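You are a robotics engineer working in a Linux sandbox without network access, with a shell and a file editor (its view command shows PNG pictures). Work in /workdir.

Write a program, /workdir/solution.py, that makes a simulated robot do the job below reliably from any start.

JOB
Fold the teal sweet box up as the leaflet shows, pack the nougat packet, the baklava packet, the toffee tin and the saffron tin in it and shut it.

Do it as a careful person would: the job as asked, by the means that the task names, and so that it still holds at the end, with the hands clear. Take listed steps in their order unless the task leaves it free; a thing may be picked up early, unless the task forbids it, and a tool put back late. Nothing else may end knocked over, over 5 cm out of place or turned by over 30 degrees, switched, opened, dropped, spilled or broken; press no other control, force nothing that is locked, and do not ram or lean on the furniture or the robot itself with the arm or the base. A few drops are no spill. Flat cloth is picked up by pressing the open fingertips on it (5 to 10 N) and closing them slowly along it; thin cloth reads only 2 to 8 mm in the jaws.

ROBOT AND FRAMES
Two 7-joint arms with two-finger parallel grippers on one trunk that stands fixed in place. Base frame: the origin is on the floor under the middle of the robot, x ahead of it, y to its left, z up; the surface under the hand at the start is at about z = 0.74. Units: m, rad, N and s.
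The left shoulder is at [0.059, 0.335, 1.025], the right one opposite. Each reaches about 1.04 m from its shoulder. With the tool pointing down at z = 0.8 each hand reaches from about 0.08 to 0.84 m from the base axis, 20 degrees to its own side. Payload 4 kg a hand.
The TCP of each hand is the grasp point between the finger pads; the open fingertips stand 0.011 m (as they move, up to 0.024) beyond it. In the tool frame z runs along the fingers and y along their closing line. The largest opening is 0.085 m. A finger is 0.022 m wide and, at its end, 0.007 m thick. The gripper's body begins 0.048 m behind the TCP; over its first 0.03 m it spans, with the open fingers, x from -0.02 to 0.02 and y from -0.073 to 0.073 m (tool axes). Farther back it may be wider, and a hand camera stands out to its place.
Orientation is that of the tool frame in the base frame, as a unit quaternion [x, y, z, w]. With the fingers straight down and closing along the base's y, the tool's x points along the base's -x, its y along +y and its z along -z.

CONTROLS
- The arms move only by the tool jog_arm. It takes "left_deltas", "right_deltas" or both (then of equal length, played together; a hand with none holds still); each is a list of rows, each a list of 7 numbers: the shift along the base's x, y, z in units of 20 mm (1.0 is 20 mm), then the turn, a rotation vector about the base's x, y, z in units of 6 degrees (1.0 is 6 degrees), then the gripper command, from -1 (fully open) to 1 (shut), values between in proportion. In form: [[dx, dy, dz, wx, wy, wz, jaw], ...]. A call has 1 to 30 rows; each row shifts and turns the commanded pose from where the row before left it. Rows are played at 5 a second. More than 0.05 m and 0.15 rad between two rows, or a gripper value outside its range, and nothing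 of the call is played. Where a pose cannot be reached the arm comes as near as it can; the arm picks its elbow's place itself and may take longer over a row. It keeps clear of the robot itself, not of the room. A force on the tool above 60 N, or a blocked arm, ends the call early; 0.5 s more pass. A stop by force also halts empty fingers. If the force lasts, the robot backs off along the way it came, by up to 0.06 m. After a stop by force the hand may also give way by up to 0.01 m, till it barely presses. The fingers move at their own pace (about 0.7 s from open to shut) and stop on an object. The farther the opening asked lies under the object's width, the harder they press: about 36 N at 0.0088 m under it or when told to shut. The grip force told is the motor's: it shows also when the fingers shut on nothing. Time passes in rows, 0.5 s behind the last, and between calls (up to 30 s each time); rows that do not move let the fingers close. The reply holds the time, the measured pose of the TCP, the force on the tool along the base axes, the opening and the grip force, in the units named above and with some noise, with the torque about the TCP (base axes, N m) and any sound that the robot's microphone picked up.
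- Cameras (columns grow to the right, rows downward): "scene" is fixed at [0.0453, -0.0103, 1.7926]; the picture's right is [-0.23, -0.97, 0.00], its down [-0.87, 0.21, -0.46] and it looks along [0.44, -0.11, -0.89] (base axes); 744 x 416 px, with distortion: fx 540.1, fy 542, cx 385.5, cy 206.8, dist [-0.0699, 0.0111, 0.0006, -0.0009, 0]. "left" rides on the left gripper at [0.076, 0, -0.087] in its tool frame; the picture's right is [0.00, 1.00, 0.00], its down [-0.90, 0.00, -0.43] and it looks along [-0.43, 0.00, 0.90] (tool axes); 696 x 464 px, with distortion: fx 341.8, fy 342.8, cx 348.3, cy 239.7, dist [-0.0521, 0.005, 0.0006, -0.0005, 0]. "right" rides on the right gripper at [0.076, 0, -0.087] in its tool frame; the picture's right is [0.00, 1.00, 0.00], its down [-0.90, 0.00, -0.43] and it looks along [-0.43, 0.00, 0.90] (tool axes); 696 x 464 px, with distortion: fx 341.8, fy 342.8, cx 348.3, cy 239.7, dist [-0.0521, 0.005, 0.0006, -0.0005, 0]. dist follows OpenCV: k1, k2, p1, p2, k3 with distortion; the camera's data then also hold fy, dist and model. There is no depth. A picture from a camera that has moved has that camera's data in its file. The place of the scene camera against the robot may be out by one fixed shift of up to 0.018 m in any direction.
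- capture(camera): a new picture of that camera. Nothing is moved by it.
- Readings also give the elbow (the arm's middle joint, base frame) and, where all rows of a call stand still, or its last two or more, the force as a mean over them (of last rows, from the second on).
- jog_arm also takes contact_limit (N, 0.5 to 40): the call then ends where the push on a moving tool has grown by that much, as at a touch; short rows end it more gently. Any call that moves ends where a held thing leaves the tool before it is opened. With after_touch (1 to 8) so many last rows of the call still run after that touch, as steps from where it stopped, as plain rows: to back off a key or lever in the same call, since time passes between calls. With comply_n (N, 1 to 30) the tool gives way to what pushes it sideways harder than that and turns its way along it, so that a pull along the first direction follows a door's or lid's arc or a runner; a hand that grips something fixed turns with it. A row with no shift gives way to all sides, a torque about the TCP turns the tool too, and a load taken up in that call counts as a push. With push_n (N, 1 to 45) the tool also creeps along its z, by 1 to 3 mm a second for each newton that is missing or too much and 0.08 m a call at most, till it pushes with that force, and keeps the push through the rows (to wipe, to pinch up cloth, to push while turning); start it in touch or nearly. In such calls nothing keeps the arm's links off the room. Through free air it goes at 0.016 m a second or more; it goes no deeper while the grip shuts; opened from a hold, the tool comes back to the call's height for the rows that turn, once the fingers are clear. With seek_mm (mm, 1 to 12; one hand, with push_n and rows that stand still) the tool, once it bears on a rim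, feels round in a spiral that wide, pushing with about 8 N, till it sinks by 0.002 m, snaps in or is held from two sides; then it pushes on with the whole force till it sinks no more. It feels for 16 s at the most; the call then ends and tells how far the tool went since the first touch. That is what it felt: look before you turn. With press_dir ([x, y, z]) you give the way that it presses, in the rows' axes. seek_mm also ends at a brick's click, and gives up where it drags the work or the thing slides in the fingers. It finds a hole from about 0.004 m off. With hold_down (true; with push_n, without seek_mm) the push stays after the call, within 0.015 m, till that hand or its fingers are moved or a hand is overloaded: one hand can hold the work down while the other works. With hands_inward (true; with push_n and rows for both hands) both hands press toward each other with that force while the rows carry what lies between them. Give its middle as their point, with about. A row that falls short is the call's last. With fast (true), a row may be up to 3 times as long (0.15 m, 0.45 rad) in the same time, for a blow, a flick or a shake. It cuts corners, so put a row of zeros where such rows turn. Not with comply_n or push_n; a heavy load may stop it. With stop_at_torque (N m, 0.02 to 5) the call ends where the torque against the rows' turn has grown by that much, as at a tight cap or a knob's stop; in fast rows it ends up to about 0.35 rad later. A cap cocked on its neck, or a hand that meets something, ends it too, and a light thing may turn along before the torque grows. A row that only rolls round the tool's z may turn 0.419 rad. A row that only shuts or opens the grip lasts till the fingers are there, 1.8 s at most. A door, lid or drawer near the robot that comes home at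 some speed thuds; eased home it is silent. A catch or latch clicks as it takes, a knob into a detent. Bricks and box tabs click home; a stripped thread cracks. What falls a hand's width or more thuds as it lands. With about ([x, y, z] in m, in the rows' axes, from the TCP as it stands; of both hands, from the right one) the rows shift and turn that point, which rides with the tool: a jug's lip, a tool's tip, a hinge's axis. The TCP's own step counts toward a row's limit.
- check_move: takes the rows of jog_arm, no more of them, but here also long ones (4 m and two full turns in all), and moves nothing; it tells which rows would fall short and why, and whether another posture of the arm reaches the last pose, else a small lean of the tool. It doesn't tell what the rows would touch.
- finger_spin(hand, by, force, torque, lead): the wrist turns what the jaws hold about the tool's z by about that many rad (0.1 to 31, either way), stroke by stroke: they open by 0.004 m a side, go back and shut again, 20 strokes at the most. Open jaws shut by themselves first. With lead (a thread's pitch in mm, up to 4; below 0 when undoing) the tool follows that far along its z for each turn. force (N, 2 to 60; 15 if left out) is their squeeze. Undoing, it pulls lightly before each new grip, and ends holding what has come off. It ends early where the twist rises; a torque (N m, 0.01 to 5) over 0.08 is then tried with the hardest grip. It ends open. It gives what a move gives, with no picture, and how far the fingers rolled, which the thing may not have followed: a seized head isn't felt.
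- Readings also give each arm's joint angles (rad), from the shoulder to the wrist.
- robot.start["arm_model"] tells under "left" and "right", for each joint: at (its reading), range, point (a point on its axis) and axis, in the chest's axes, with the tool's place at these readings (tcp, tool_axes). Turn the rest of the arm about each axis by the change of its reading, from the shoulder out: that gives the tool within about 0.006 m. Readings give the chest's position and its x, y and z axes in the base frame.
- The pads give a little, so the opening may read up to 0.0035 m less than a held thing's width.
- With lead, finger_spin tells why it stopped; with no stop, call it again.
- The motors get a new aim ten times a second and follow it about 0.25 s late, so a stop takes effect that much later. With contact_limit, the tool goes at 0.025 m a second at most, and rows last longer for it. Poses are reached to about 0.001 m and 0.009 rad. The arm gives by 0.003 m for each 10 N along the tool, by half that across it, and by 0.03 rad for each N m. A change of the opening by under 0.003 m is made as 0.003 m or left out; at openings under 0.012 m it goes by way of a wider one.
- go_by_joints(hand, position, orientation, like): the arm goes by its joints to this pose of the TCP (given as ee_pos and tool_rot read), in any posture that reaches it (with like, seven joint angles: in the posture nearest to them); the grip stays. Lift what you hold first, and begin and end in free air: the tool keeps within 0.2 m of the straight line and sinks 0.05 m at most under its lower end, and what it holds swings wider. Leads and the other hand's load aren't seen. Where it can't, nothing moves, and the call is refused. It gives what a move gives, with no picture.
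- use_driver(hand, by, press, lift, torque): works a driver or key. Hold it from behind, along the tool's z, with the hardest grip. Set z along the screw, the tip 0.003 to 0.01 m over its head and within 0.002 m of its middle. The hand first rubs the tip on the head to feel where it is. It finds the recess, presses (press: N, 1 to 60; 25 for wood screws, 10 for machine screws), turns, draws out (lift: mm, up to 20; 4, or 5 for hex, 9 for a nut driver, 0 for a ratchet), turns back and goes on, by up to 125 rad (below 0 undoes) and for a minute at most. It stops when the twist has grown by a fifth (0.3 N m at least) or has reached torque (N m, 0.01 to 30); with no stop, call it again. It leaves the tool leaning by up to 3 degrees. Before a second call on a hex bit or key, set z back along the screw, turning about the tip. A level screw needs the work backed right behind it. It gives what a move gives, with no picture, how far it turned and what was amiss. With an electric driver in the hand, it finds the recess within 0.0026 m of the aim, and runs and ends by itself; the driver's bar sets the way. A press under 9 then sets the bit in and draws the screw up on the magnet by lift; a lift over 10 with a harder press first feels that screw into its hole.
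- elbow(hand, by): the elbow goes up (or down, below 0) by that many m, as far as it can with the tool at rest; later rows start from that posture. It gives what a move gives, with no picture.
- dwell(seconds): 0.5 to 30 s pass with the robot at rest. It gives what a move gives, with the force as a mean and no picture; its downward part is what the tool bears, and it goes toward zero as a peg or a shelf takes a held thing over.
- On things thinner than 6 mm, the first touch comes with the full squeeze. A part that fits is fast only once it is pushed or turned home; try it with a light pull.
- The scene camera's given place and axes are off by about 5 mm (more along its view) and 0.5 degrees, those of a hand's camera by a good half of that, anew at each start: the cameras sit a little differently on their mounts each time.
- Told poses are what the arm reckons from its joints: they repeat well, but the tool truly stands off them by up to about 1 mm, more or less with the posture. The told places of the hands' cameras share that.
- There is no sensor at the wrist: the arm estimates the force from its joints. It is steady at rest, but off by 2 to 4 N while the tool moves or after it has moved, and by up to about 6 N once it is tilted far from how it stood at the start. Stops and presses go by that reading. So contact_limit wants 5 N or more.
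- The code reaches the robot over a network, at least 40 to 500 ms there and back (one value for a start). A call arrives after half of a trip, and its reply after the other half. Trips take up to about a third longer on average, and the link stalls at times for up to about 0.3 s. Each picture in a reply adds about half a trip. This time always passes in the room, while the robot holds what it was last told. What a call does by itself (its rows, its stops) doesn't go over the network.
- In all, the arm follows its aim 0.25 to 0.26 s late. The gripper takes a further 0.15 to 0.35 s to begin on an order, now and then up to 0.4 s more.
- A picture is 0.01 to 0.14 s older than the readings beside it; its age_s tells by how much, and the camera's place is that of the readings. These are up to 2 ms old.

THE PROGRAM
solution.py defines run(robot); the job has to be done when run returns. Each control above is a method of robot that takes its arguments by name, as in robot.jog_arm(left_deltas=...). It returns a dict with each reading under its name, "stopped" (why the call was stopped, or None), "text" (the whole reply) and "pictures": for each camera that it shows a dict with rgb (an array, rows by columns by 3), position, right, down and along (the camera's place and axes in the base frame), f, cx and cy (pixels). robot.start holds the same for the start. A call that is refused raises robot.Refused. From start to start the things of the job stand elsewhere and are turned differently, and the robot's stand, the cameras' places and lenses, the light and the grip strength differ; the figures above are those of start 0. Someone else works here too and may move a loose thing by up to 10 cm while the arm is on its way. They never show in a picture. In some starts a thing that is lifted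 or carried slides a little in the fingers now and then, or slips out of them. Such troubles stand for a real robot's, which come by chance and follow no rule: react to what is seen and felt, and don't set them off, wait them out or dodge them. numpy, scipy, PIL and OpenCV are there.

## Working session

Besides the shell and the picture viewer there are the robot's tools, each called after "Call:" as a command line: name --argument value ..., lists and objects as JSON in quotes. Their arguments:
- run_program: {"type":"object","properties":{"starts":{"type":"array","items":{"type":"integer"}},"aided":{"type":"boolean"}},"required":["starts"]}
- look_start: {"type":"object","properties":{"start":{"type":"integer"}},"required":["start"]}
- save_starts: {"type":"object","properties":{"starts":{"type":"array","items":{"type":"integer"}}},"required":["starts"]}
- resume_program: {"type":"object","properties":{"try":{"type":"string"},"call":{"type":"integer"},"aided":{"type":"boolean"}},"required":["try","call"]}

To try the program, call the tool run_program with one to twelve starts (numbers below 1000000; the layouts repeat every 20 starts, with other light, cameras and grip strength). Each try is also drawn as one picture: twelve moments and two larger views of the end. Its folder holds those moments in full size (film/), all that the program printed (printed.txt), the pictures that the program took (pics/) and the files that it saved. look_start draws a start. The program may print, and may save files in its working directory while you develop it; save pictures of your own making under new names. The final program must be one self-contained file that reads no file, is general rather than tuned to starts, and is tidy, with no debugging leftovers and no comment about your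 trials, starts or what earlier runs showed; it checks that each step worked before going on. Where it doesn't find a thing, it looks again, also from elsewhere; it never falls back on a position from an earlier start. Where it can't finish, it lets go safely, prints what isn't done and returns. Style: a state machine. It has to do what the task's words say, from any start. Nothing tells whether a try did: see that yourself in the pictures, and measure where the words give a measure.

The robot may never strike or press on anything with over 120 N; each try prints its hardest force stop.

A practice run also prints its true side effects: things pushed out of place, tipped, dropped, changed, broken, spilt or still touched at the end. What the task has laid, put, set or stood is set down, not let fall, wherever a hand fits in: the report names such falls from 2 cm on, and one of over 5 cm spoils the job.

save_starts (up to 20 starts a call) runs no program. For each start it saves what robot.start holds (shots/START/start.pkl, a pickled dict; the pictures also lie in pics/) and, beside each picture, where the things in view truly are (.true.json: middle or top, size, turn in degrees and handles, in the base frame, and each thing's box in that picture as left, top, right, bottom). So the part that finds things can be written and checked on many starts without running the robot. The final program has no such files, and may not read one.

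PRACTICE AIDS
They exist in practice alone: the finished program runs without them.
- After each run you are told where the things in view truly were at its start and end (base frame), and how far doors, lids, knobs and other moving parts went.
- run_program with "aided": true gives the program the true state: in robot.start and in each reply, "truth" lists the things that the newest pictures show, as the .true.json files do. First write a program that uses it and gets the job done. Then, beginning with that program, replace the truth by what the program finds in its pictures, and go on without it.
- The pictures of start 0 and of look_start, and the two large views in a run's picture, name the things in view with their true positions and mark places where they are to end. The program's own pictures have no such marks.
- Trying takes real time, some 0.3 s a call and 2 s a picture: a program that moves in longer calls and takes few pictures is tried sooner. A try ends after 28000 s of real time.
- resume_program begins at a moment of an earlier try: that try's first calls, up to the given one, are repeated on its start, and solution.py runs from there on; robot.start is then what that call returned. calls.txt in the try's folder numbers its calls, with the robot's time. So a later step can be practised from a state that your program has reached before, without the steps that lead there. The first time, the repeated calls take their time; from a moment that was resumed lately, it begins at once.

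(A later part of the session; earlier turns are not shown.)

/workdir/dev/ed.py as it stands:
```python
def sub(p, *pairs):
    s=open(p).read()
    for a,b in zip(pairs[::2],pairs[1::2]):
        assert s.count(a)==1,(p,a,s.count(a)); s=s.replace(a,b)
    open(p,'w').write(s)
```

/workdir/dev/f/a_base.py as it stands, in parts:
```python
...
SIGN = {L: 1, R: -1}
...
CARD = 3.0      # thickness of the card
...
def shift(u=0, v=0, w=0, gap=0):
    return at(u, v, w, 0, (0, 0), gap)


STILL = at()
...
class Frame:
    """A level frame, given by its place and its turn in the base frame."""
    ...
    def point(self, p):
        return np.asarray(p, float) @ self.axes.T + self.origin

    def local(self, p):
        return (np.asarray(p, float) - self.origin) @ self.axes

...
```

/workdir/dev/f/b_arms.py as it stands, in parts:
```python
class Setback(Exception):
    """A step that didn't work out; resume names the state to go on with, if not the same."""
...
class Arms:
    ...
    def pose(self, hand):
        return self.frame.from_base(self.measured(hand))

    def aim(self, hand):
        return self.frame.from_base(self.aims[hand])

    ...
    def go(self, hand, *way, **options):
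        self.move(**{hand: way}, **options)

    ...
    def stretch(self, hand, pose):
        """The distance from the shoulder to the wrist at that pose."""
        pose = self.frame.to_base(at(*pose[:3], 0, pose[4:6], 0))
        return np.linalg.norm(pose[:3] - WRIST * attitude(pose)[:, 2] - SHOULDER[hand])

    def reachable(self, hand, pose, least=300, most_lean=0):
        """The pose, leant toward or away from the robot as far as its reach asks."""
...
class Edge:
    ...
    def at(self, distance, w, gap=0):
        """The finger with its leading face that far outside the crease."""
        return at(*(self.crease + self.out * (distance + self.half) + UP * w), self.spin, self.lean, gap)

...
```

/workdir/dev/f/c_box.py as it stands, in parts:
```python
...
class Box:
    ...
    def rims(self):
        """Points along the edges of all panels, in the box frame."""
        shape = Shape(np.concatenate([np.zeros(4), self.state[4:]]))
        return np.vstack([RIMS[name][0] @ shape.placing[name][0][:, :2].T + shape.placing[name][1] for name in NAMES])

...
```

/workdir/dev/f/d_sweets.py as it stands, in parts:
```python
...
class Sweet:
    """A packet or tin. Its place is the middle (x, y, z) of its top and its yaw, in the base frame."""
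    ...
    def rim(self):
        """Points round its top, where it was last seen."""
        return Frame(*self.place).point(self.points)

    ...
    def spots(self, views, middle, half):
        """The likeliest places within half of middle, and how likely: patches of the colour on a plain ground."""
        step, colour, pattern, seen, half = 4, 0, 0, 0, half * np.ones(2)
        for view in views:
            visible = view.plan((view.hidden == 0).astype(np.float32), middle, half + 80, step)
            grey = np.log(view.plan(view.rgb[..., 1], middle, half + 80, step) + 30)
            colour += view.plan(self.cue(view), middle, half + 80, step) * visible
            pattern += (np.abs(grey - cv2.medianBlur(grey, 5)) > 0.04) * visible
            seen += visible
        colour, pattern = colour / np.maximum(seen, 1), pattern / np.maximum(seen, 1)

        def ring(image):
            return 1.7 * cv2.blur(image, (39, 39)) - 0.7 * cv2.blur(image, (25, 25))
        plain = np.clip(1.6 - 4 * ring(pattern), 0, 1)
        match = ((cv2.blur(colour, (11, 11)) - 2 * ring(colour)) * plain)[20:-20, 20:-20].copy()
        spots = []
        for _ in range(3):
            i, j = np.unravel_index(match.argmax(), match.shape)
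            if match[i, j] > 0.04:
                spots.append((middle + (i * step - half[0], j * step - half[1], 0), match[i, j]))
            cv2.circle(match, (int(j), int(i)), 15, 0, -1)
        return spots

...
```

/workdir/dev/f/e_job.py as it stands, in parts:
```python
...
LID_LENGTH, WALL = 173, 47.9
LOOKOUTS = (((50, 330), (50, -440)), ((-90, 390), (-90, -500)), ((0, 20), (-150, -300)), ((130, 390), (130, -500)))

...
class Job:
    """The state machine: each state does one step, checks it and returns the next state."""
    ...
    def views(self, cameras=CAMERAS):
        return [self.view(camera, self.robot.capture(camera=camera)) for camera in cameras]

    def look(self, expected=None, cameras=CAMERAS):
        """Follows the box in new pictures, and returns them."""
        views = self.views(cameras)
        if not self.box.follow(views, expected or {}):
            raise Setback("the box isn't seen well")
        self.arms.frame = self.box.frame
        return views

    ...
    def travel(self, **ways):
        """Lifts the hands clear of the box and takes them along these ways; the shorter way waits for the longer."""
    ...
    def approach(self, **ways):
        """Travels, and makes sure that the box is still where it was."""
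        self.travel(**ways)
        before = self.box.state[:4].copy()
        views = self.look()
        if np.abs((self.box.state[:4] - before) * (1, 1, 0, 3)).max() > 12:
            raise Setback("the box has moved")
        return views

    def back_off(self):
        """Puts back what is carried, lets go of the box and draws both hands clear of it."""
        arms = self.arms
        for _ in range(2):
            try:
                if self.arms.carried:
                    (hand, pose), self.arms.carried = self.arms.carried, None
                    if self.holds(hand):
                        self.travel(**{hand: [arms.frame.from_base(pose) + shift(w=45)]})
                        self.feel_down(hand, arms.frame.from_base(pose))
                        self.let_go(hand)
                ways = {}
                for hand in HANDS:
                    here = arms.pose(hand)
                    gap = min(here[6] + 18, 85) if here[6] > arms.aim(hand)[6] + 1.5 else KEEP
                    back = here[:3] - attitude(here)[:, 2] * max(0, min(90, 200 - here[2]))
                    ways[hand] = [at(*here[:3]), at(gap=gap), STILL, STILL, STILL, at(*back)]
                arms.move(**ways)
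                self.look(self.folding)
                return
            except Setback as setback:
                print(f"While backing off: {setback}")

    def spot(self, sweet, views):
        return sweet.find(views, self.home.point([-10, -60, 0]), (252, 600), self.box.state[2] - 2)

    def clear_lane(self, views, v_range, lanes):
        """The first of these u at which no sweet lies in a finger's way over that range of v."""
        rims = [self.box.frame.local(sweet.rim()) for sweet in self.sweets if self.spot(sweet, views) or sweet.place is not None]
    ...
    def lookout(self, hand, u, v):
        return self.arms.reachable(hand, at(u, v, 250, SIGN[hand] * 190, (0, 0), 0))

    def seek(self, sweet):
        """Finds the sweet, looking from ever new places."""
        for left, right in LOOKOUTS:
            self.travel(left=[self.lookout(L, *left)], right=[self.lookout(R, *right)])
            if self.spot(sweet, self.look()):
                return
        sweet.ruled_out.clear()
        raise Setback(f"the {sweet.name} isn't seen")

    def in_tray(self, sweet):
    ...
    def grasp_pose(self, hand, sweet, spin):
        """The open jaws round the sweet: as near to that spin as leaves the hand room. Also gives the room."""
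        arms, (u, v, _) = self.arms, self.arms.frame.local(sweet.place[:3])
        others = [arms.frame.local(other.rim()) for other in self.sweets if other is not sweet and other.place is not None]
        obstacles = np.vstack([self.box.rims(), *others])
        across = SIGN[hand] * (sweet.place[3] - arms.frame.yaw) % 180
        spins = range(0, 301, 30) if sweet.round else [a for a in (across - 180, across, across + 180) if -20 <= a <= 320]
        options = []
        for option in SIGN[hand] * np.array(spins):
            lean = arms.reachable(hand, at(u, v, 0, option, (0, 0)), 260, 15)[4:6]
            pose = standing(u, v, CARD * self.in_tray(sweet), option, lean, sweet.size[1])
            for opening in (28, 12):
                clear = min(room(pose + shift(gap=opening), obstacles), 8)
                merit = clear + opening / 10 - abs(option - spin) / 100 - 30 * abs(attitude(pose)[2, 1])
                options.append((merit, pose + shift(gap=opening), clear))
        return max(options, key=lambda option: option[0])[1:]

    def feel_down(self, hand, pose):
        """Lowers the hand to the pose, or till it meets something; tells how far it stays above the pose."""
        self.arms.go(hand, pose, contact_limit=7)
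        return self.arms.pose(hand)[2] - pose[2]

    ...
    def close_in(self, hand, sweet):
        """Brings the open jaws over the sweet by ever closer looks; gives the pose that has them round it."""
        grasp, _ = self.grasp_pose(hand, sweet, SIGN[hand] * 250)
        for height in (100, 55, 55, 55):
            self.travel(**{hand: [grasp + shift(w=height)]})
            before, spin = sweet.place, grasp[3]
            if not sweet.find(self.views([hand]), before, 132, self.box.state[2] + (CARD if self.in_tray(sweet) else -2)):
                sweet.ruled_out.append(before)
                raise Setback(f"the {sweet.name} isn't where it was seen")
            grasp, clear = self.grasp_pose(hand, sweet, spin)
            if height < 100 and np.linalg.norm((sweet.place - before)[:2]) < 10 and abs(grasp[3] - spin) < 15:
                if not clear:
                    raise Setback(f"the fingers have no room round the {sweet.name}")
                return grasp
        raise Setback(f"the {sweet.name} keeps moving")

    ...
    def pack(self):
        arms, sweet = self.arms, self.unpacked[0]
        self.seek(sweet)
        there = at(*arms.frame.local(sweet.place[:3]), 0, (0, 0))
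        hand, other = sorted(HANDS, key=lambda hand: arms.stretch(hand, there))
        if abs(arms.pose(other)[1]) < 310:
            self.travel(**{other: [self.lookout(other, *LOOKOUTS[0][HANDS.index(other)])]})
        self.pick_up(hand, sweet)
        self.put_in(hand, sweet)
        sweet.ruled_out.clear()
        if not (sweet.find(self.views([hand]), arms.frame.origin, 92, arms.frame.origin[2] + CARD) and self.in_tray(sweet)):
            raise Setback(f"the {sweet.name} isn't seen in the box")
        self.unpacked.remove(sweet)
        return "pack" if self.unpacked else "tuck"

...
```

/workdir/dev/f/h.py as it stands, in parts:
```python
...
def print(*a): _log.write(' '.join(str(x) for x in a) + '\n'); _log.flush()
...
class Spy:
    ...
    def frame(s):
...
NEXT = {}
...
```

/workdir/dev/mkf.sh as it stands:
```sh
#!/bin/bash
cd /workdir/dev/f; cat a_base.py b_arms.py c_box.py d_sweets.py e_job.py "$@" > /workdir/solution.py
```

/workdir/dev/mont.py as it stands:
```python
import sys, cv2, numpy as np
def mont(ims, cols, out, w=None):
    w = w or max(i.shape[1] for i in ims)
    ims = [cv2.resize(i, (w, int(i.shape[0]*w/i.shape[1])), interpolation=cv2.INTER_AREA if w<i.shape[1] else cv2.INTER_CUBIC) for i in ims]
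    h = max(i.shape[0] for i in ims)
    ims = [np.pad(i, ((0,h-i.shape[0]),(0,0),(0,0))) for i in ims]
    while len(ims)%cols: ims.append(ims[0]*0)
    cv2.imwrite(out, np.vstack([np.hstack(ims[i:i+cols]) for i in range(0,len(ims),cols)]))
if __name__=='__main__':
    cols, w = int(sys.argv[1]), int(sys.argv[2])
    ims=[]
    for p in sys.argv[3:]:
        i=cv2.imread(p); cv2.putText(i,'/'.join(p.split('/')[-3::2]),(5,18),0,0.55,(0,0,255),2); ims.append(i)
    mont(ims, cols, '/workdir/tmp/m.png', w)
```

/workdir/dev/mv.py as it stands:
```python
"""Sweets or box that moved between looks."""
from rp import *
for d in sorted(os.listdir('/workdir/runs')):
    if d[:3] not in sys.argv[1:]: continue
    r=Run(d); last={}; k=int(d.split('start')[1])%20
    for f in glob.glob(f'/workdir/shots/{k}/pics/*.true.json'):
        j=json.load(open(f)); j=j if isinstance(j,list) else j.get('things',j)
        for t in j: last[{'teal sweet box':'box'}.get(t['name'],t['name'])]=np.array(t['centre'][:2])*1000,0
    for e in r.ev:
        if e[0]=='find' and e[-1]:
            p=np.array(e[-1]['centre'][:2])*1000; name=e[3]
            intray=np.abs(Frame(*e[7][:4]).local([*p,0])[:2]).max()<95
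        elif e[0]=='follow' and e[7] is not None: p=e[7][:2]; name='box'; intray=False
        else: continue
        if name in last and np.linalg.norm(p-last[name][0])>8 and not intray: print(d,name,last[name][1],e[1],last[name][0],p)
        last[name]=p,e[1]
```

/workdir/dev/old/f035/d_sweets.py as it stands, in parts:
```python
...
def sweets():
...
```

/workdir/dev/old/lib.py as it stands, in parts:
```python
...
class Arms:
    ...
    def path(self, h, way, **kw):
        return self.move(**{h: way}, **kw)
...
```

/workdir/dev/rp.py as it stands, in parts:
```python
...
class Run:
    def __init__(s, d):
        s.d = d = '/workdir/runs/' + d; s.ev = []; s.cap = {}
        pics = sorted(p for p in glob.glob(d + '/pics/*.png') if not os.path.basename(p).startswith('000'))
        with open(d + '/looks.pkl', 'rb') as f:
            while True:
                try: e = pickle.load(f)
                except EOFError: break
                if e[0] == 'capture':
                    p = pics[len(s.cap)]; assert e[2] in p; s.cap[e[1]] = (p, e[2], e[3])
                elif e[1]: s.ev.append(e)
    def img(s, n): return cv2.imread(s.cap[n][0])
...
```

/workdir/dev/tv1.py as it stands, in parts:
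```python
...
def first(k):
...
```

```bash
cd /workdir/dev; head -c 400 /workdir/shots/0/pics/000_scene.true.json; sed -i "s/for t in j: last/for t in [t for t in j if 'centre' in t]: last/" mv.py; python3 mv.py 035 036 037 | grep -v " box [1-9]"
```

```text
{"time_s": 0.0, "things": [{"name": "teal sweet box", "centre": [0.493, -0.027, 0.745], "size": [0.193, 0.183, 0.003], "yaw": 178.0, "tilt": 0, "foot_top_z": [0.744, 0.747], "box": [287, 195, 388, 296]}, {"name": "nougat packet", "centre": [0.588, 0.276, 0.754], "size": [0.085, 0.042, 0.02], "yaw": -2.0, "tilt": 0, "foot_top_z": [0.744, 0.764], "box": [175, 211, 198, 254]}, {"name": "teal sweet bo035_start40 toffee tin 206 216 [412. 365.] [440. 284.]
035_start53 saffron tin 241 251 [ 610. -300.] [ 578. -293.]
036_start51 saffron tin 238 250 [ 580. -454.] [ 568. -458.]
036_start51 saffron tin 254 267 [ 568. -458.] [ 427. -476.]
```

```bash
cd /workdir/runs; for d in 035_start40 035_start45 035_start53; do echo $d; grep -B2 -A1 "STOP.*held thing left" $d/log.txt | grep -vE "^--|Setback" | cut -c1-120; done
```

```text
035_start40
 90 t140 lock l 54,73,22 d0,0,0 F2,3,2 g42.9/1 r -54,53,17 d0,-1,2 F-2,-2,5 iw=47
 91 t142 lock l 56,79,15 d1,-1,5 F2,2,7 g28.9/3 r -40,5,6 d2,2,9 F0,2,14 iw=59
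   STOP stopped in row 3 (left hand): the held thing left the tool; the commanded pose is now the measured one
 93 t145 move l 57,86,16 d2,0,3 F-2,4,10 g12.1/42 r -40,4,6 d2,2,9 F-1,0,18 fw=91 wt=74 iw=106
 207 t325 pick_up l -96,395,-2 d-1,0,0 F4,-1,0 g51.5/16 
 208 t326 pick_up l -96,395,30 d0,0,0 F1,0,4 g51.5/17 
   STOP stopped in row 8 (left hand): the held thing left the tool; the commanded pose is now the measured one
 209 t328 travel l -38,239,79 d0,0,0 F1,0,2 g47.6/0 
035_start45
 90 t130 lock l 55,73,22 d0,0,0 F0,0,1 g41.6/0 r -53,53,17 d1,-1,2 F-1,-2,4 iw=48 nfe=90
 91 t132 lock l 56,82,17 d1,2,6 F-1,2,8 g26.8/17 r -41,7,7 d2,6,16 F1,3,18 fw=91 iw=60 nfe=92 Ffe=92
   STOP stopped in row 3 (left hand): the held thing left the tool; the commanded pose is now the measured one
 93 t135 move l 56,88,14 d1,2,2 F5,3,4 g13.7/22 r -41,6,7 d3,5,15 F-3,0,21 wt=77 iw=104 ns=89 nfe=90 Ffe=90
 248 t351 pick_up r 33,-407,30 d0,0,0 F0,1,-1 g51.7/18 
   NOTE heard: thud
   STOP stopped in row 7 (right hand): the held thing left the tool; the commanded pose is now the measured one
 249 t353 travel r 26,-360,180 d0,0,0 F1,0,1 g48.5/0 
035_start53
 243 t438 pick_up r -30,-425,31 d0,0,1 F-2,-1,-1 g51.6/19 
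   NOTE heard: thud
   STOP stopped in row 6 (right hand): the held thing left the tool; the commanded pose is now the measured one
 244 t440 travel r -30,-423,180 d0,0,0 F0,-1,-1 g48.9/0 
```

```bash
cd /workdir/runs/037_start60; sed -n '1,8p;168,176p' calls.txt | cut -c1-120; wc -l calls.txt; grep "^==" log.txt | tr '\n' ';'; ls /workdir/dev/f
```

```text
1 3.6 s jog_arm
2 3.7 s capture
3 3.9 s capture
4 4.1 s capture
5 8.2 s jog_arm
6 10.6 s elbow
7 12.5 s elbow
8 12.6 s capture
168 243.8 s capture
169 247.2 s jog_arm
170 250.8 s jog_arm
171 254.4 s jog_arm
172 254.5 s capture
173 254.7 s capture
174 254.8 s capture
175 260.0 s jog_arm
176 260.1 s capture
278 calls.txt
== survey call 0 t0;== near_side call 10 t12;== far_side call 23 t27;== front_ears call 33 t43;== inner_wall call 45 t65;== front_wall call 61 t83;== roll_over call 68 t94;== lock call 87 t118;== back_ears call 100 t144;== near_wing call 122 t167;== far_wing call 132 t186;== flap call 142 t203;== lift_lid call 156 t226;== back_wall call 168 t243;== pack call 174 t254;== pack call 193 t286;== pack call 212 t314;== pack call 232 t347;== tuck call 252 t378;== press_home call 268 t408;a_base.py
b_arms.py
c_box.py
d_sweets.py
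e_job.py
h.py
```

```bash
cd /workdir/dev; cat > ck.py <<'E'
"""ck.py RUN CALL STATE PACKED -> f/r.py, a begin() for resume_program."""
from rp import *
d,n,state,packed=sys.argv[1],int(sys.argv[2]),sys.argv[3],int(sys.argv[4])
r=Run(d); e=next(e for e in r.ev if e[0]=='follow' and e[1]>n); f=next(e for e in r.ev if e[0]=='find'); first=next(e for e in r.ev if e[0]=='follow')
open('f/r.py','w').write(f'''
def begin(job):
    b = job.box; b.state = np.array({e[3].tolist()}); b.covariance = np.diag({np.diag(e[4]).tolist()}); b.firm = {e[5]}
    job.state = "{state}"; job.arms.frame = b.frame; job.home = Frame(*{first[3][:4].tolist()})
    job.balances = {{k: np.array(v, np.float32) for k, v in { {k:v.tolist() for k,v in f[8].items()} }.items()}}
    for s in job.sweets[:{packed}]:
        job.unpacked.remove(s); s.place = np.array([*b.frame.point([*s.slot, CARD + s.size[2]]), b.frame.yaw + 90])
    print("spins", [job.arms.aim(h)[3] for h in HANDS])
''')
E
python3 ck.py 037_start60 174 pack 0
cat > f/drop.py <<'E'

DROPS = {DROPS}
_put_in = Job.put_in
def put_in(self, hand, sweet):
    todo = DROPS.get(sweet.name[:3])
    if not todo: return _put_in(self, hand, sweet)
    u, v, w, spin = todo.pop(0); arms = self.arms
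    if hand == R and arms.pose(R)[1] < -300:
        arms.go(R, at(w=110), *[arms.reachable(R, at(-152, y, 110, spin, (0, 0)), 260, 15) for y in (-385, max(v, -385))])
    self.travel(**{hand: [at(u, v, w, spin, (0, 0))]})
    print("DROP", sweet.name, u, v, w)
    try: arms.go(hand, at(gap=arms.aim(hand)[6] + 14), STILL, STILL, STILL)
    except Setback: pass
    raise Setback("dropped on purpose")
Job.put_in = put_in
NEXT["pack"] = lambda j, n: n if n == "pack" or FULL else None
FULL = False
E
cat > dt.sh <<'E'
#!/bin/bash
cd /workdir/dev; sed "s/{DROPS}/$1/; s/FULL = False/FULL = ${2:-False}/" f/drop.py > f/d2.py; ./mkf.sh h.py r.py d2.py
E
chmod +x dt.sh
./dt.sh '{"nou":[(10,20,79,250)],"tof":[(20,84,79,270)],"bak":[(-92,-30,80,-270)],"saf":[(-5,5,75,-270)]}'
```

```text
(no output)
```

Call:
resume_program --try "037_start60" --call 174 --aided true

```text
start 60: the program ran to its end; ended at 464 s after 195 calls; force stops 0; side effects: gift toffee was dropped, not set down; toffee tin was let fall 6 cm into its place; picture: runs/038_start60/film.png
truly, at the start (base frame, m): teal sweet box middle [0.493, -0.027, 0.745], turned 178.0 degrees; nougat packet middle [0.588, 0.276, 0.754], turned -2.0 degrees; teal sweet box inside top [0.493, -0.029, 0.747], turned 178.0 degrees; baklava packet middle [0.361, -0.489, 0.753], turned -121.0 degrees; toffee tin middle [0.412, 0.365, 0.749], turned 15.0 degrees; saffron tin middle [0.612, -0.437, 0.753], turned -107.0 degrees; teal sweet box inner wall middle [0.498, 0.143, 0.745], turned to 0.0 degrees (shut 90.0, open 0.0); teal sweet box lid middle [0.486, -0.253, 0.745], turned to 0.0 degrees (shut 90.0, open 0.0); teal sweet box wall top middle [0.497, 0.116, 0.745], turned to -0.0 degrees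 (shut 90.0, open 0.0); teal sweet box lid flap middle [0.482, -0.359, 0.745], turned to 0.0 degrees (shut 90.0, open 0.0); teal sweet box front wall middle [0.496, 0.089, 0.745], turned to -0.0 degrees (shut 90.0, open 0.0); teal sweet box right lid wing middle [0.375, -0.253, 0.745], turned to 0.0 degrees (shut 90.0, open 0.0); teal sweet box left lid wing middle [0.596, -0.26, 0.745], turned to 0.0 degrees (shut 90.0, open 0.0); teal sweet box back wall middle [0.489, -0.143, 0.745], turned to -0.0 degrees (shut 90.0, open 0.0); teal sweet box left front ear middle [0.617, 0.086, 0.745], turned to -0.0 degrees (shut 90.0, open 0.0); teal sweet box right front ear middle [0.376, 0.094, 0.745], turned to -0.0 degrees (shut 90.0, open 0.0)
truly, at the end (base frame, m): teal sweet box middle [0.493, -0.03, 0.745], turned 178.0 degrees; nougat packet middle [0.527, -0.068, 0.757], turned 89.0 degrees; teal sweet box inside top [0.493, -0.032, 0.747], turned 178.0 degrees; baklava packet middle [0.361, -0.489, 0.753], turned -121.0 degrees; toffee tin middle [0.515, 0.041, 0.773], turned -2.0 degrees; saffron tin middle [0.612, -0.437, 0.753], turned -107.0 degrees; teal sweet box lid flap middle [0.484, -0.319, 0.874], turned to 43.9 degrees (shut 90.0, open 0.0); teal sweet box left lid wing middle [0.58, -0.235, 0.83], turned to 85.8 degrees (shut 90.0, open 0.0); teal sweet box lid middle [0.487, -0.239, 0.812], turned to -0.4 degrees (shut 90.0, open 0.0); teal sweet box wall top middle [0.495, 0.058, 0.794], turned to 88.8 degrees (shut 90.0, open 0.0); teal sweet box front wall middle [0.496, 0.061, 0.77], turned to 89.4 degrees (shut 90.0, open 0.0); teal sweet box inner wall middle [0.495, 0.054, 0.77], turned to 90.3 degrees (shut 90.0, open 0.0); teal sweet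 box right lid wing middle [0.394, -0.23, 0.83], turned to 87.3 degrees (shut 90.0, open 0.0); brass weight of 500 g middle [0.6, 0.7, 0.779], turned 90.0 degrees; teal sweet box right front ear middle [0.428, 0.06, 0.77], turned to 89.6 degrees (shut 90.0, open 0.0)
truly, parts that move: teal sweet box inner wall turns from 90 (shut) to 0 (open) degrees: 0 at the start, 0 to 121.1 on the way, 90.3 at the end; teal sweet box lid turns from 90 (shut) to 0 (open) degrees: 0 at the start, -1 to 10.3 on the way, -0.4 at the end; teal sweet box wall top turns from 90 (shut) to 0 (open) degrees: -0 at the start, -0 to 90.4 on the way, 88.8 at the end; teal sweet box lid flap turns from 90 (shut) to 0 (open) degrees: 0 at the start, 0 to 43.9 on the way, 43.9 at the end; teal sweet box front wall turns from 90 (shut) to 0 (open) degrees: -0 at the start, -0 to 91.9 on the way, 89.4 at the end; teal sweet box right lid wing turns from 90 (shut) to 0 (open) degrees: 0 at the start, 0 to 89.9 on the way, 87.3 at the end; teal sweet box left lid wing turns from 90 (shut) to 0 (open) degrees: 0 at the start, 0 to 86.4 on the way, 85.8 at the end; teal sweet box back wall turns from 90 (shut) to 0 (open) degrees: -0 at the start, -0 to 30.1 on the way, 30 at the end
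```

```bash
cd /workdir/dev; grep -vE "LOOK|travel|back_off" /workdir/runs/038_start60/log.txt | cut -c1-165 | head -70; ./mkf.sh
```

```text
spins [np.float64(269.9918983639316), np.float64(-269.78315411466093)]
== pack call 0 t255
  FIND 4 nou True *e0,0,0 f0.61 m0.29 e147,-568,-9 f0.34 m0.05 true 87,309,10 y-2.0 t0
  FIND 6 nou True e-6,1,0 f0.54 m0.27 *e-1,0,0 f0.65 m0.15 true 87,309,10 y-2.0 t0
  FIND 8 nou True *e-1,0,0 f0.65 m0.23 e-1,0,0 f0.65 m0.15 true 87,309,10 y-2.0 t0
 9 t268 pick_up l 86,308,30 d0,-1,-1 F1,0,0 g69.9/0 
 10 t270 feel_down l 86,308,0 d0,-1,0 F1,-1,1 g69.9/0 
 11 t272 pick_up l 86,308,1 d0,0,0 F1,1,1 g41.1/7 
 12 t273 pick_up l 86,308,30 d0,-1,-1 F1,0,0 g41.1/7 
DROP nougat packet 10 20 79
 14 t278 put_in l 10,19,79 d0,0,0 F2,2,1 g52.8/0 
Setback in packing the sweets: dropped on purpose
== pack call 18 t280
  FIND 22 nou True *e-2,-1,-1 f0.53 m0.24 e232,-282,-75 f0.33 m0.04 e83,280,-68 f0.13 m0.15 true 10,21,13 y66.0 t0
  FIND 24 nou True *e-1,-1,-1 f0.73 m0.26 e-1,-1,-1 f0.72 m0.15 true 10,21,13 y66.0 t0
  FIND 26 nou True *e-1,-2,-1 f0.72 m0.27 e0,-1,-1 f0.73 m0.15 true 10,21,13 y66.0 t0
 27 t294 pick_up r 9,19,58 d0,0,0 F-1,1,0 g70.5/0 
 28 t297 feel_down r 9,19,3 d0,0,0 F-1,0,-1 g70.5/0 
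 29 t300 pick_up r 9,19,4 d0,0,1 F0,0,0 g41.1/7 
 30 t300 pick_up r 9,19,34 d0,0,1 F0,1,-1 g41.1/7 
  HELD nou seen 0.8,2.2,0.0 f0.32 true 0.9,2.4,1.7 t0
 34 t304 put_in r 34,-38,70 d-1,0,0 F-1,2,-2 g41.1/7 
 35 t308 feel_down r 35,-38,4 d0,-1,1 F-3,0,1 g41.1/7 
 36 t310 let_go r 35,-37,109 d0,0,-1 F0,1,-1 g51.2/0 
  FIND 37 nou True *e-1,-1,-1 f0.71 m0.29 e-1,-1,-1 f0.71 m0.15 true 36,-37,13 y89.0 t0
== pack call 37 t310
  FIND 41 tof True *e0,0,0 f0.54 m0.93 true -92,393,5 y15.0 t0
  FIND 43 tof True *e0,0,0 f0.61 m0.85 e0,0,0 f0.61 m0.15 true -92,393,5 y15.0 t0
  FIND 45 tof True *e0,0,0 f0.63 m0.87 e0,0,0 f0.63 m0.15 true -92,393,5 y15.0 t0
 46 t322 pick_up l -91,392,28 d0,0,0 F0,1,0 g80.1/0 
 47 t324 feel_down l -92,392,-2 d0,0,-1 F0,-1,2 g80.1/0 
 48 t326 pick_up l -91,392,-2 d0,0,0 F0,-1,2 g52.0/16 
 49 t327 pick_up l -91,391,29 d0,-1,0 F0,0,-1 g52.0/16 
DROP toffee tin 20 84 79
 51 t332 put_in l 21,84,79 d0,0,0 F-2,0,0 g62.9/0 
Setback in packing the sweets: dropped on purpose
== pack call 55 t335
  FIND 59 tof False e7,4,0 f0.30 m0.26 e-105,331,0 f0.06 m0.15 true 21,72,29 y-2.0 t90
  FIND 63 tof False e6,9,0 f0.38 m0.18 e-117,335,0 f0.06 m0.15 true 21,72,29 y-2.0 t90
  FIND 67 tof False e6,9,0 f0.32 m0.32 e-91,334,0 f0.13 m0.15 true 20,72,29 y-2.0 t90
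  FIND 71 tof False e-13,0,0 f0.24 m0.20 e-101,327,0 f0.06 m0.15 true 21,71,29 y-2.0 t90
Setback in packing the sweets: the toffee tin isn't seen
== pack call 75 t356
  FIND 79 tof False e7,4,0 f0.30 m0.27 e-103,331,0 f0.06 m0.15 true 21,72,29 y-2.0 t90
  FIND 83 tof False e8,8,0 f0.38 m0.17 e-116,328,0 f0.06 m0.15 true 21,72,29 y-2.0 t90
  FIND 87 tof False e7,9,0 f0.32 m0.32 e-92,336,0 f0.10 m0.15 true 21,72,29 y-2.0 t90
  FIND 91 tof False e-18,0,0 f0.24 m0.19 e-98,326,0 f0.06 m0.15 true 21,72,29 y-2.0 t90
Setback in packing the sweets: the toffee tin isn't seen
== pack call 95 t373
  FIND 99 tof False e7,4,0 f0.30 m0.27 e-114,325,0 f0.06 m0.15 true 21,72,29 y-2.0 t90
  FIND 103 tof False e9,9,0 f0.39 m0.17 e-113,335,0 f0.06 m0.15 true 21,72,29 y-2.0 t90
  FIND 107 tof False e8,9,0 f0.31 m0.33 e-88,337,0 f0.10 m0.15 true 20,72,29 y-2.0 t90
  FIND 111 tof False e-4,0,0 f0.25 m0.20 e-104,325,0 f0.06 m0.15 true 21,72,29 y-2.0 t90
Setback in packing the sweets: the toffee tin isn't seen
== pack call 115 t391
  FIND 119 tof False e6,3,0 f0.30 m0.27 e-106,331,0 f0.06 m0.15 true 21,72,29 y-2.0 t90
  FIND 123 tof False e8,9,0 f0.37 m0.17 e-101,336,0 f0.06 m0.15 true 21,72,29 y-2.0 t90
  FIND 127 tof False e7,9,0 f0.32 m0.32 e-92,336,0 f0.09 m0.15 true 20,72,29 y-2.0 t90
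  FIND 131 tof False e-14,0,0 f0.25 m0.19 e-101,327,0 f0.06 m0.15 true 21,72,29 y-2.0 t90
Setback in packing the sweets: the toffee tin isn't seen
== pack call 135 t409
  FIND 139 tof False e7,4,0 f0.30 m0.27 e-104,336,0 f0.06 m0.15 true 21,72,29 y-2.0 t90
  FIND 143 tof False e9,9,0 f0.37 m0.17 e-113,336,0 f0.06 m0.15 true 21,72,29 y-2.0 t90
  FIND 147 tof False e9,9,0 f0.32 m0.32 e-109,336,0 f0.08 m0.15 true 20,72,29 y-2.0 t90
  FIND 151 tof False e3,4,0 f0.31 m0.19 e-109,325,0 f0.06 m0.15 true 21,71,29 y-2.0 t90
Setback in packing the sweets: the toffee tin isn't seen
== pack call 155 t427
  FIND 159 tof False e6,4,0 f0.30 m0.27 e-107,332,0 f0.06 m0.15 true 21,72,29 y-2.0 t90
  FIND 163 tof False e9,9,0 f0.37 m0.17 e-112,335,0 f0.06 m0.15 true 21,72,29 y-2.0 t90
  FIND 167 tof False e7,9,0 f0.33 m0.32 e-100,337,0 f0.08 m0.15 true 20,72,29 y-2.0 t90
```

```bash
cd /workdir/dev; python3 - <<'E'
from rp import *
import glob
ps=sorted(glob.glob('/workdir/runs/038_start60/pics/*.png')); print(len(ps), [os.path.basename(p) for p in ps[:6]])
r=Run('038_start60'); mont([r.img(n) for n in (57,58,66,69,70,71)],3,'/workdir/tmp/m.png',430)
E
```

```text
130 ['205_right.png', '207_scene.png', '208_left.png', '209_right.png', '211_left.png', '213_left.png']Traceback (most recent call last):
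  File "<stdin>", line 4, in <module>
  File "/workdir/dev/rp.py", line 15, in __init__
    p = pics[len(s.cap)]; assert e[2] in p; s.cap[e[1]] = (p, e[2], e[3])
                                 ^^^^^^^^^
AssertionError
```

View /workdir/tmp/m.png

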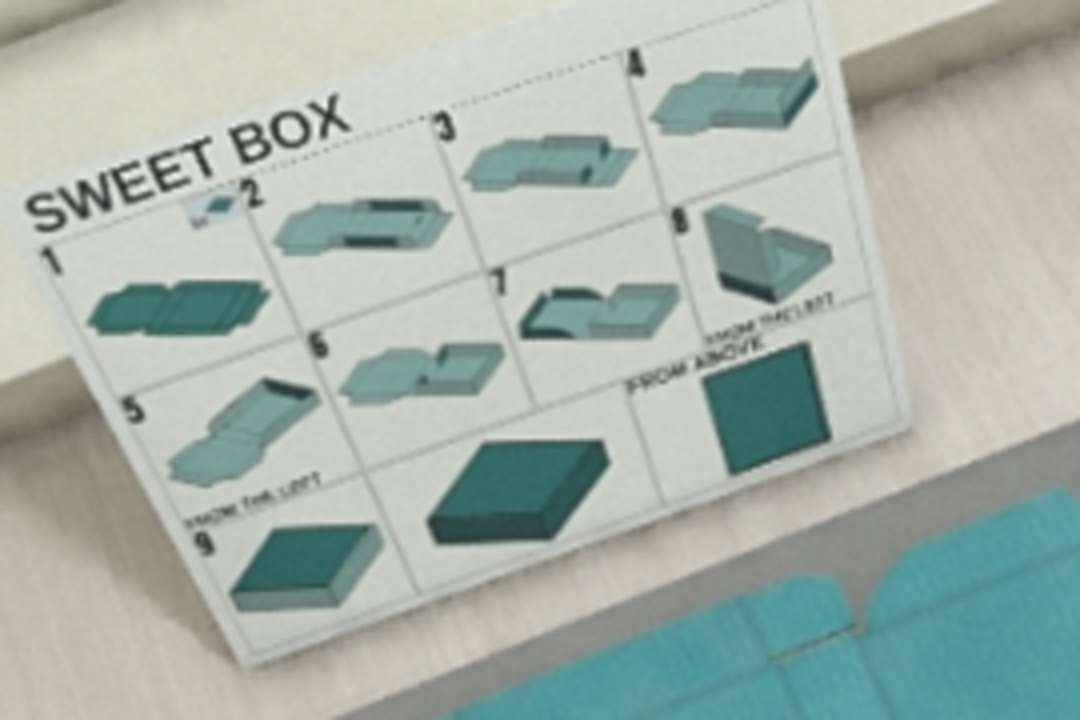

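```bash
cd /workdir/dev; python3 - <<'E'
from ed import sub
sub('rp.py',"        with open(d + '/looks.pkl', 'rb') as f:\n","        if not glob.glob(d + '/pics/000*') and pics: pics = [p for p in pics if os.path.basename(p)[:3] != os.path.basename(pics[0])[:3]]\n        with open(d + '/looks.pkl', 'rb') as f:\n")
E
python3 rp.py 3 430 038_start60:57,58,66,69,70,71
```

```text
(no output)
```

View /workdir/tmp/m.png

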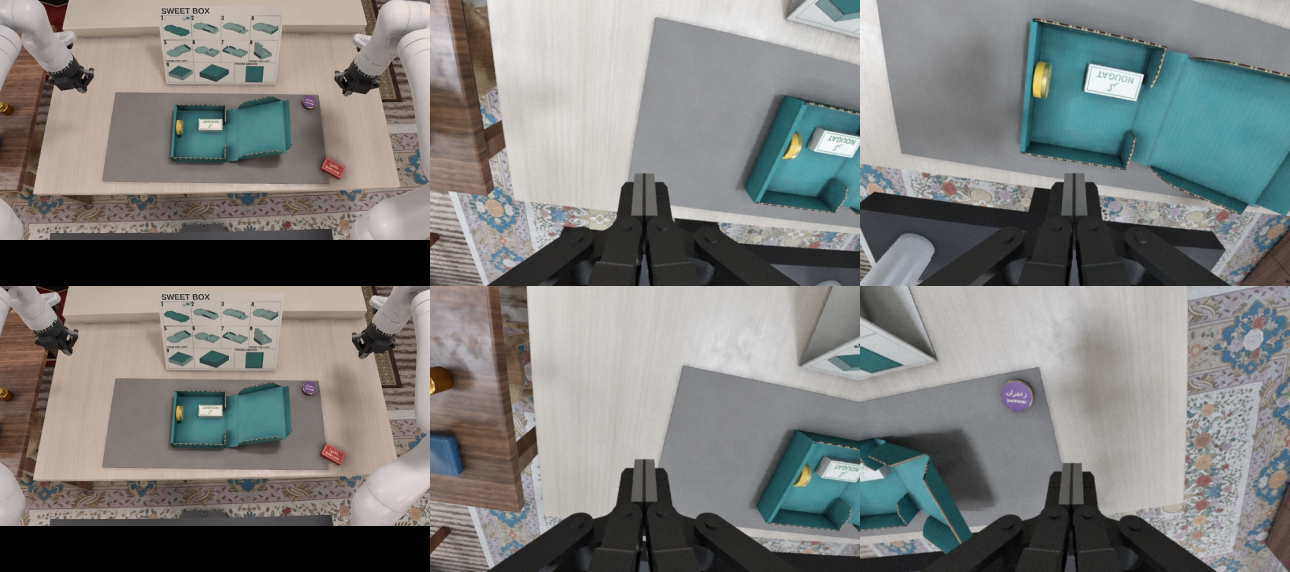

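```bash
cd /workdir/dev; cp -r f old/f037; python3 - <<'E'
from ed import sub
J='f/e_job.py'
sub(J,"((0, 20), (-150, -300)), ((130, 390), (130, -500)))","((130, 390), (130, -500)), ((0, 20), (-150, -300)))")
sub(J,'''            if self.spot(sweet, self.look()):
                return
        sweet.ruled_out.clear()
        raise Setback(f"the {sweet.name} isn't seen")
''','''            views = self.look()
            if self.spot(sweet, views):
                return
        sweet.ruled_out.clear()
        spots = sweet.spots(views, self.arms.frame.point([0, 0, 32]), 140)
        if spots and spots[0][1] > 0.08:
            self.drag_clear(sweet, spots[0][0])
        raise Setback(f"the {sweet.name} isn't seen lying flat")

    def hand_for(self, spot):
        """The hand that is nearer to that spot, with the other one out of its way."""
        arms = self.arms
        hand, other = sorted(HANDS, key=lambda hand: arms.stretch(hand, at(*arms.frame.local(spot), 0, (0, 0))))
        if abs(arms.pose(other)[1]) < 310:
            self.travel(**{other: [self.lookout(other, *LOOKOUTS[0][HANDS.index(other)])]})
        return hand

    def obstacles(self, sweet):
        """Points along the edges of the box and of the other sweets."""
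        others = [other.rim() for other in self.sweets if other is not sweet and other.place is not None]
        return np.vstack([self.box.rims(), *map(self.arms.frame.local, others)])

    def drag_clear(self, sweet, spot):
        """Draws a sweet that leans on something, or lies too near it to be gripped, away from it with a fingertip."""
        arms, hand = self.arms, self.hand_for(spot)
        top = arms.reachable(hand, at(*arms.frame.local(spot)[:2], 10, SIGN[hand] * 190, (0, 0), 0), 260, 15)
        offsets = top[:2] - self.obstacles(sweet)[:, :2]
        away = np.sum(offsets / (np.linalg.norm(offsets, axis=1, keepdims=True) + 3) ** 3, 0)
        self.travel(**{hand: [top + shift(w=68)]})
        self.feel_down(hand, top)
        arms.go(hand, arms.aim(hand) + shift(*32 * away / np.linalg.norm(away), -2), STILL, step=8)
        arms.go(hand, at(w=110))
''')
sub(J,'''        others = [arms.frame.local(other.rim()) for other in self.sweets if other is not sweet and other.place is not None]
        obstacles = np.vstack([self.box.rims(), *others])
''','''        obstacles = self.obstacles(sweet)
''')
sub(J,'''                if not clear:
                    raise''','''                if not clear:
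                    self.drag_clear(sweet, sweet.place[:3])
                    raise''')
sub(J,'''        there = at(*arms.frame.local(sweet.place[:3]), 0, (0, 0))
        hand, other = sorted(HANDS, key=lambda hand: arms.stretch(hand, there))
        if abs(arms.pose(other)[1]) < 310:
            self.travel(**{other: [self.lookout(other, *LOOKOUTS[0][HANDS.index(other)])]})
''','''        hand = self.hand_for(sweet.place[:3])
''')
E
R=$(ls /workdir/runs | grep -E '^03[567]_'); python3 ts.py $R | cut -c1-200
sed -i 's/cv2.blur(colour, (11, 11))/cv2.GaussianBlur(colour, (0, 0), 3.6)/' f/d_sweets.py; echo;  python3 ts.py $R | cut -c1-200
python3 - <<'E'
from rp import *
r=Run('038_start60')
for e in r.ev:
    if e[0]=='find' and e[1] in (59,63,67,71):
        _,n,cams,name,mid,half,floor,state,bal,t=e; F=Frame(*state[:4])
        print([(F.local(p),round(float(m),2)) for p,m in Sweet(name).spots(r.views(n,cams,state,bal),F.point([0,0,32]),140)],F.local(np.array(t['centre'])*1000))
E
```

```text
close nou 51 miss [] fits [0.39 0.42 0.51 0.52 0.52] err 2.8 bad [(0.41, 0.04, 160.0), (0.42, 0.17, 10.0), (0.48, 0.07, 41.0)]
close tof 50 miss [] fits [0.55 0.57 0.57 0.58 0.58] err 3.4 bad []
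close bak 45 miss [('49', 229)] fits [0.55 0.61 0.61 0.61 0.61] err 2.6 bad [(0.46, 0.05, 35.0), (0.47, 0.1, 30.0), (0.54, 0.09, 33.0)]
close saf 57 miss [] fits [0.48 0.49 0.5  0.5  0.51] err 4.5 bad []
tray nou 35 miss [('46', 237), ('46', 255)] fits [0.56 0.56 0.57 0.57 0.58] err 4.1 bad [(0.48, 0.06, 378.0), (0.51, 0.11, 9.0), (0.52, 0.05, 9.0)]
tray tof 24 miss [] fits [0.57 0.58 0.59 0.59 0.61] err 3.4 bad [(0.22, 0.09, 15.0), (0.23, 0.1, 15.0), (0.25, 0.09, 15.0)]
tray bak 22 miss [] fits [0.61 0.67 0.67 0.67 0.68] err 2.6 bad [(0.41, 0.08, 44.0), (0.43, 0.5, 32.0), (0.43, 0.5, 33.0)]
tray saf 21 miss [] fits [0.54 0.56 0.57 0.57 0.58] err 2.3 bad [(0.27, 0.27, 14.0), (0.28, 0.31, 27.0), (0.29, 0.27, 30.0)]
wide nou 88 miss [('43', 49), ('45', 177), ('46', 144), ('46', 176), ('46', 203), ('46', 230)] fits [0.39 0.4  0.4  0.41 0.45] err 6.1 bad [(0.48, 0.13, 787.0), (0.5, 0.17, 317.0), (0.53, 0.13, 277.0)
wide tof 89 miss [('40', 197), ('46', 144), ('49', 154), ('51', 49), ('65', 144), ('66', 49)] fits [0.39 0.41 0.43 0.44 0.46] err 4.1 bad [(0.19, 0.04, 319.0), (0.26, 0.2, 20.0), (0.32, 0.35, 11.0)]
wide bak 75 miss [('40', 49), ('43', 49), ('46', 49), ('46', 144), ('49', 59), ('49', 226)] fits [0.36 0.48 0.5  0.51 0.52] err 8.8 bad [(0.51, 0.22, 765.0), (0.52, 0.04, 865.0), (0.52, 0.09, 604.0)]
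wide saf 91 miss [('40', 49), ('43', 49), ('43', 281), ('46', 49), ('49', 260), ('51', 49)] fits [0.29 0.35 0.36 0.38 0.42] err 6.7 bad [(0.14, 0.08, 69.0), (0.16, 0.09, 102.0), (0.28, 0.13, 24.0)]

close nou 51 miss [] fits [0.39 0.42 0.51 0.52 0.52] err 2.8 bad [(0.4, 0.05, 154.0), (0.42, 0.14, 9.0), (0.5, 0.06, 10.0)]
close tof 50 miss [] fits [0.54 0.57 0.57 0.58 0.58] err 3.4 bad [(0.27, 0.13, 11.0), (0.29, 0.11, 10.0), (0.3, 0.11, 9.0)]
close bak 45 miss [('49', 229)] fits [0.55 0.61 0.61 0.61 0.61] err 2.7 bad [(0.39, 0.09, 27.0), (0.41, 0.09, 33.0), (0.41, 0.14, 26.0)]
close saf 57 miss [] fits [0.48 0.49 0.5  0.5  0.51] err 4.5 bad []
tray nou 35 miss [('46', 237), ('46', 255)] fits [0.56 0.56 0.57 0.58 0.58] err 4.1 bad [(0.48, 0.06, 378.0), (0.51, 0.06, 9.0), (0.55, 0.05, 9.0)]
tray tof 24 miss [] fits [0.57 0.58 0.59 0.59 0.61] err 3.4 bad [(0.23, 0.08, 13.0), (0.24, 0.06, 13.0), (0.26, 0.11, 15.0)]
tray bak 22 miss [] fits [0.61 0.66 0.67 0.67 0.68] err 2.9 bad [(0.36, 0.05, 31.0), (0.42, 0.49, 33.0), (0.42, 0.5, 32.0)]
tray saf 21 miss [] fits [0.54 0.56 0.57 0.58 0.58] err 2.3 bad [(0.24, 0.25, 29.0), (0.27, 0.14, 30.0), (0.27, 0.25, 31.0)]
wide nou 88 miss [('43', 49), ('45', 49), ('45', 177), ('46', 144), ('46', 176), ('46', 203)] fits [0.31 0.4  0.4  0.45 0.45] err 8.8 bad [(0.48, 0.14, 788.0), (0.51, 0.21, 317.0), (0.53, 0.15, 277.0)
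wide tof 89 miss [('40', 197), ('46', 144), ('49', 154), ('51', 49), ('64', 49), ('65', 144)] fits [0.26 0.39 0.41 0.43 0.44] err 6.3 bad [(0.25, 0.23, 15.0), (0.26, 0.22, 17.0), (0.29, 0.33, 22.0)]
wide bak 75 miss [('40', 49), ('43', 49), ('46', 49), ('46', 144), ('49', 59), ('49', 226)] fits [0.48 0.5  0.5  0.52 0.53] err 4.4 bad [(0.51, 0.24, 765.0), (0.52, 0.04, 867.0), (0.55, 0.06, 857.0)]
wide saf 91 miss [('40', 49), ('43', 49), ('43', 281), ('46', 49), ('49', 260), ('51', 49)] fits [0.36 0.37 0.38 0.39 0.42] err 6.1 bad [(0.14, 0.08, 69.0), (0.15, 0.09, 95.0), (0.26, 0.13, 20.0)]
Still running in the background as job /tmp/bash_jobs.1000/5be67fe0c774 (pid 3922).
```

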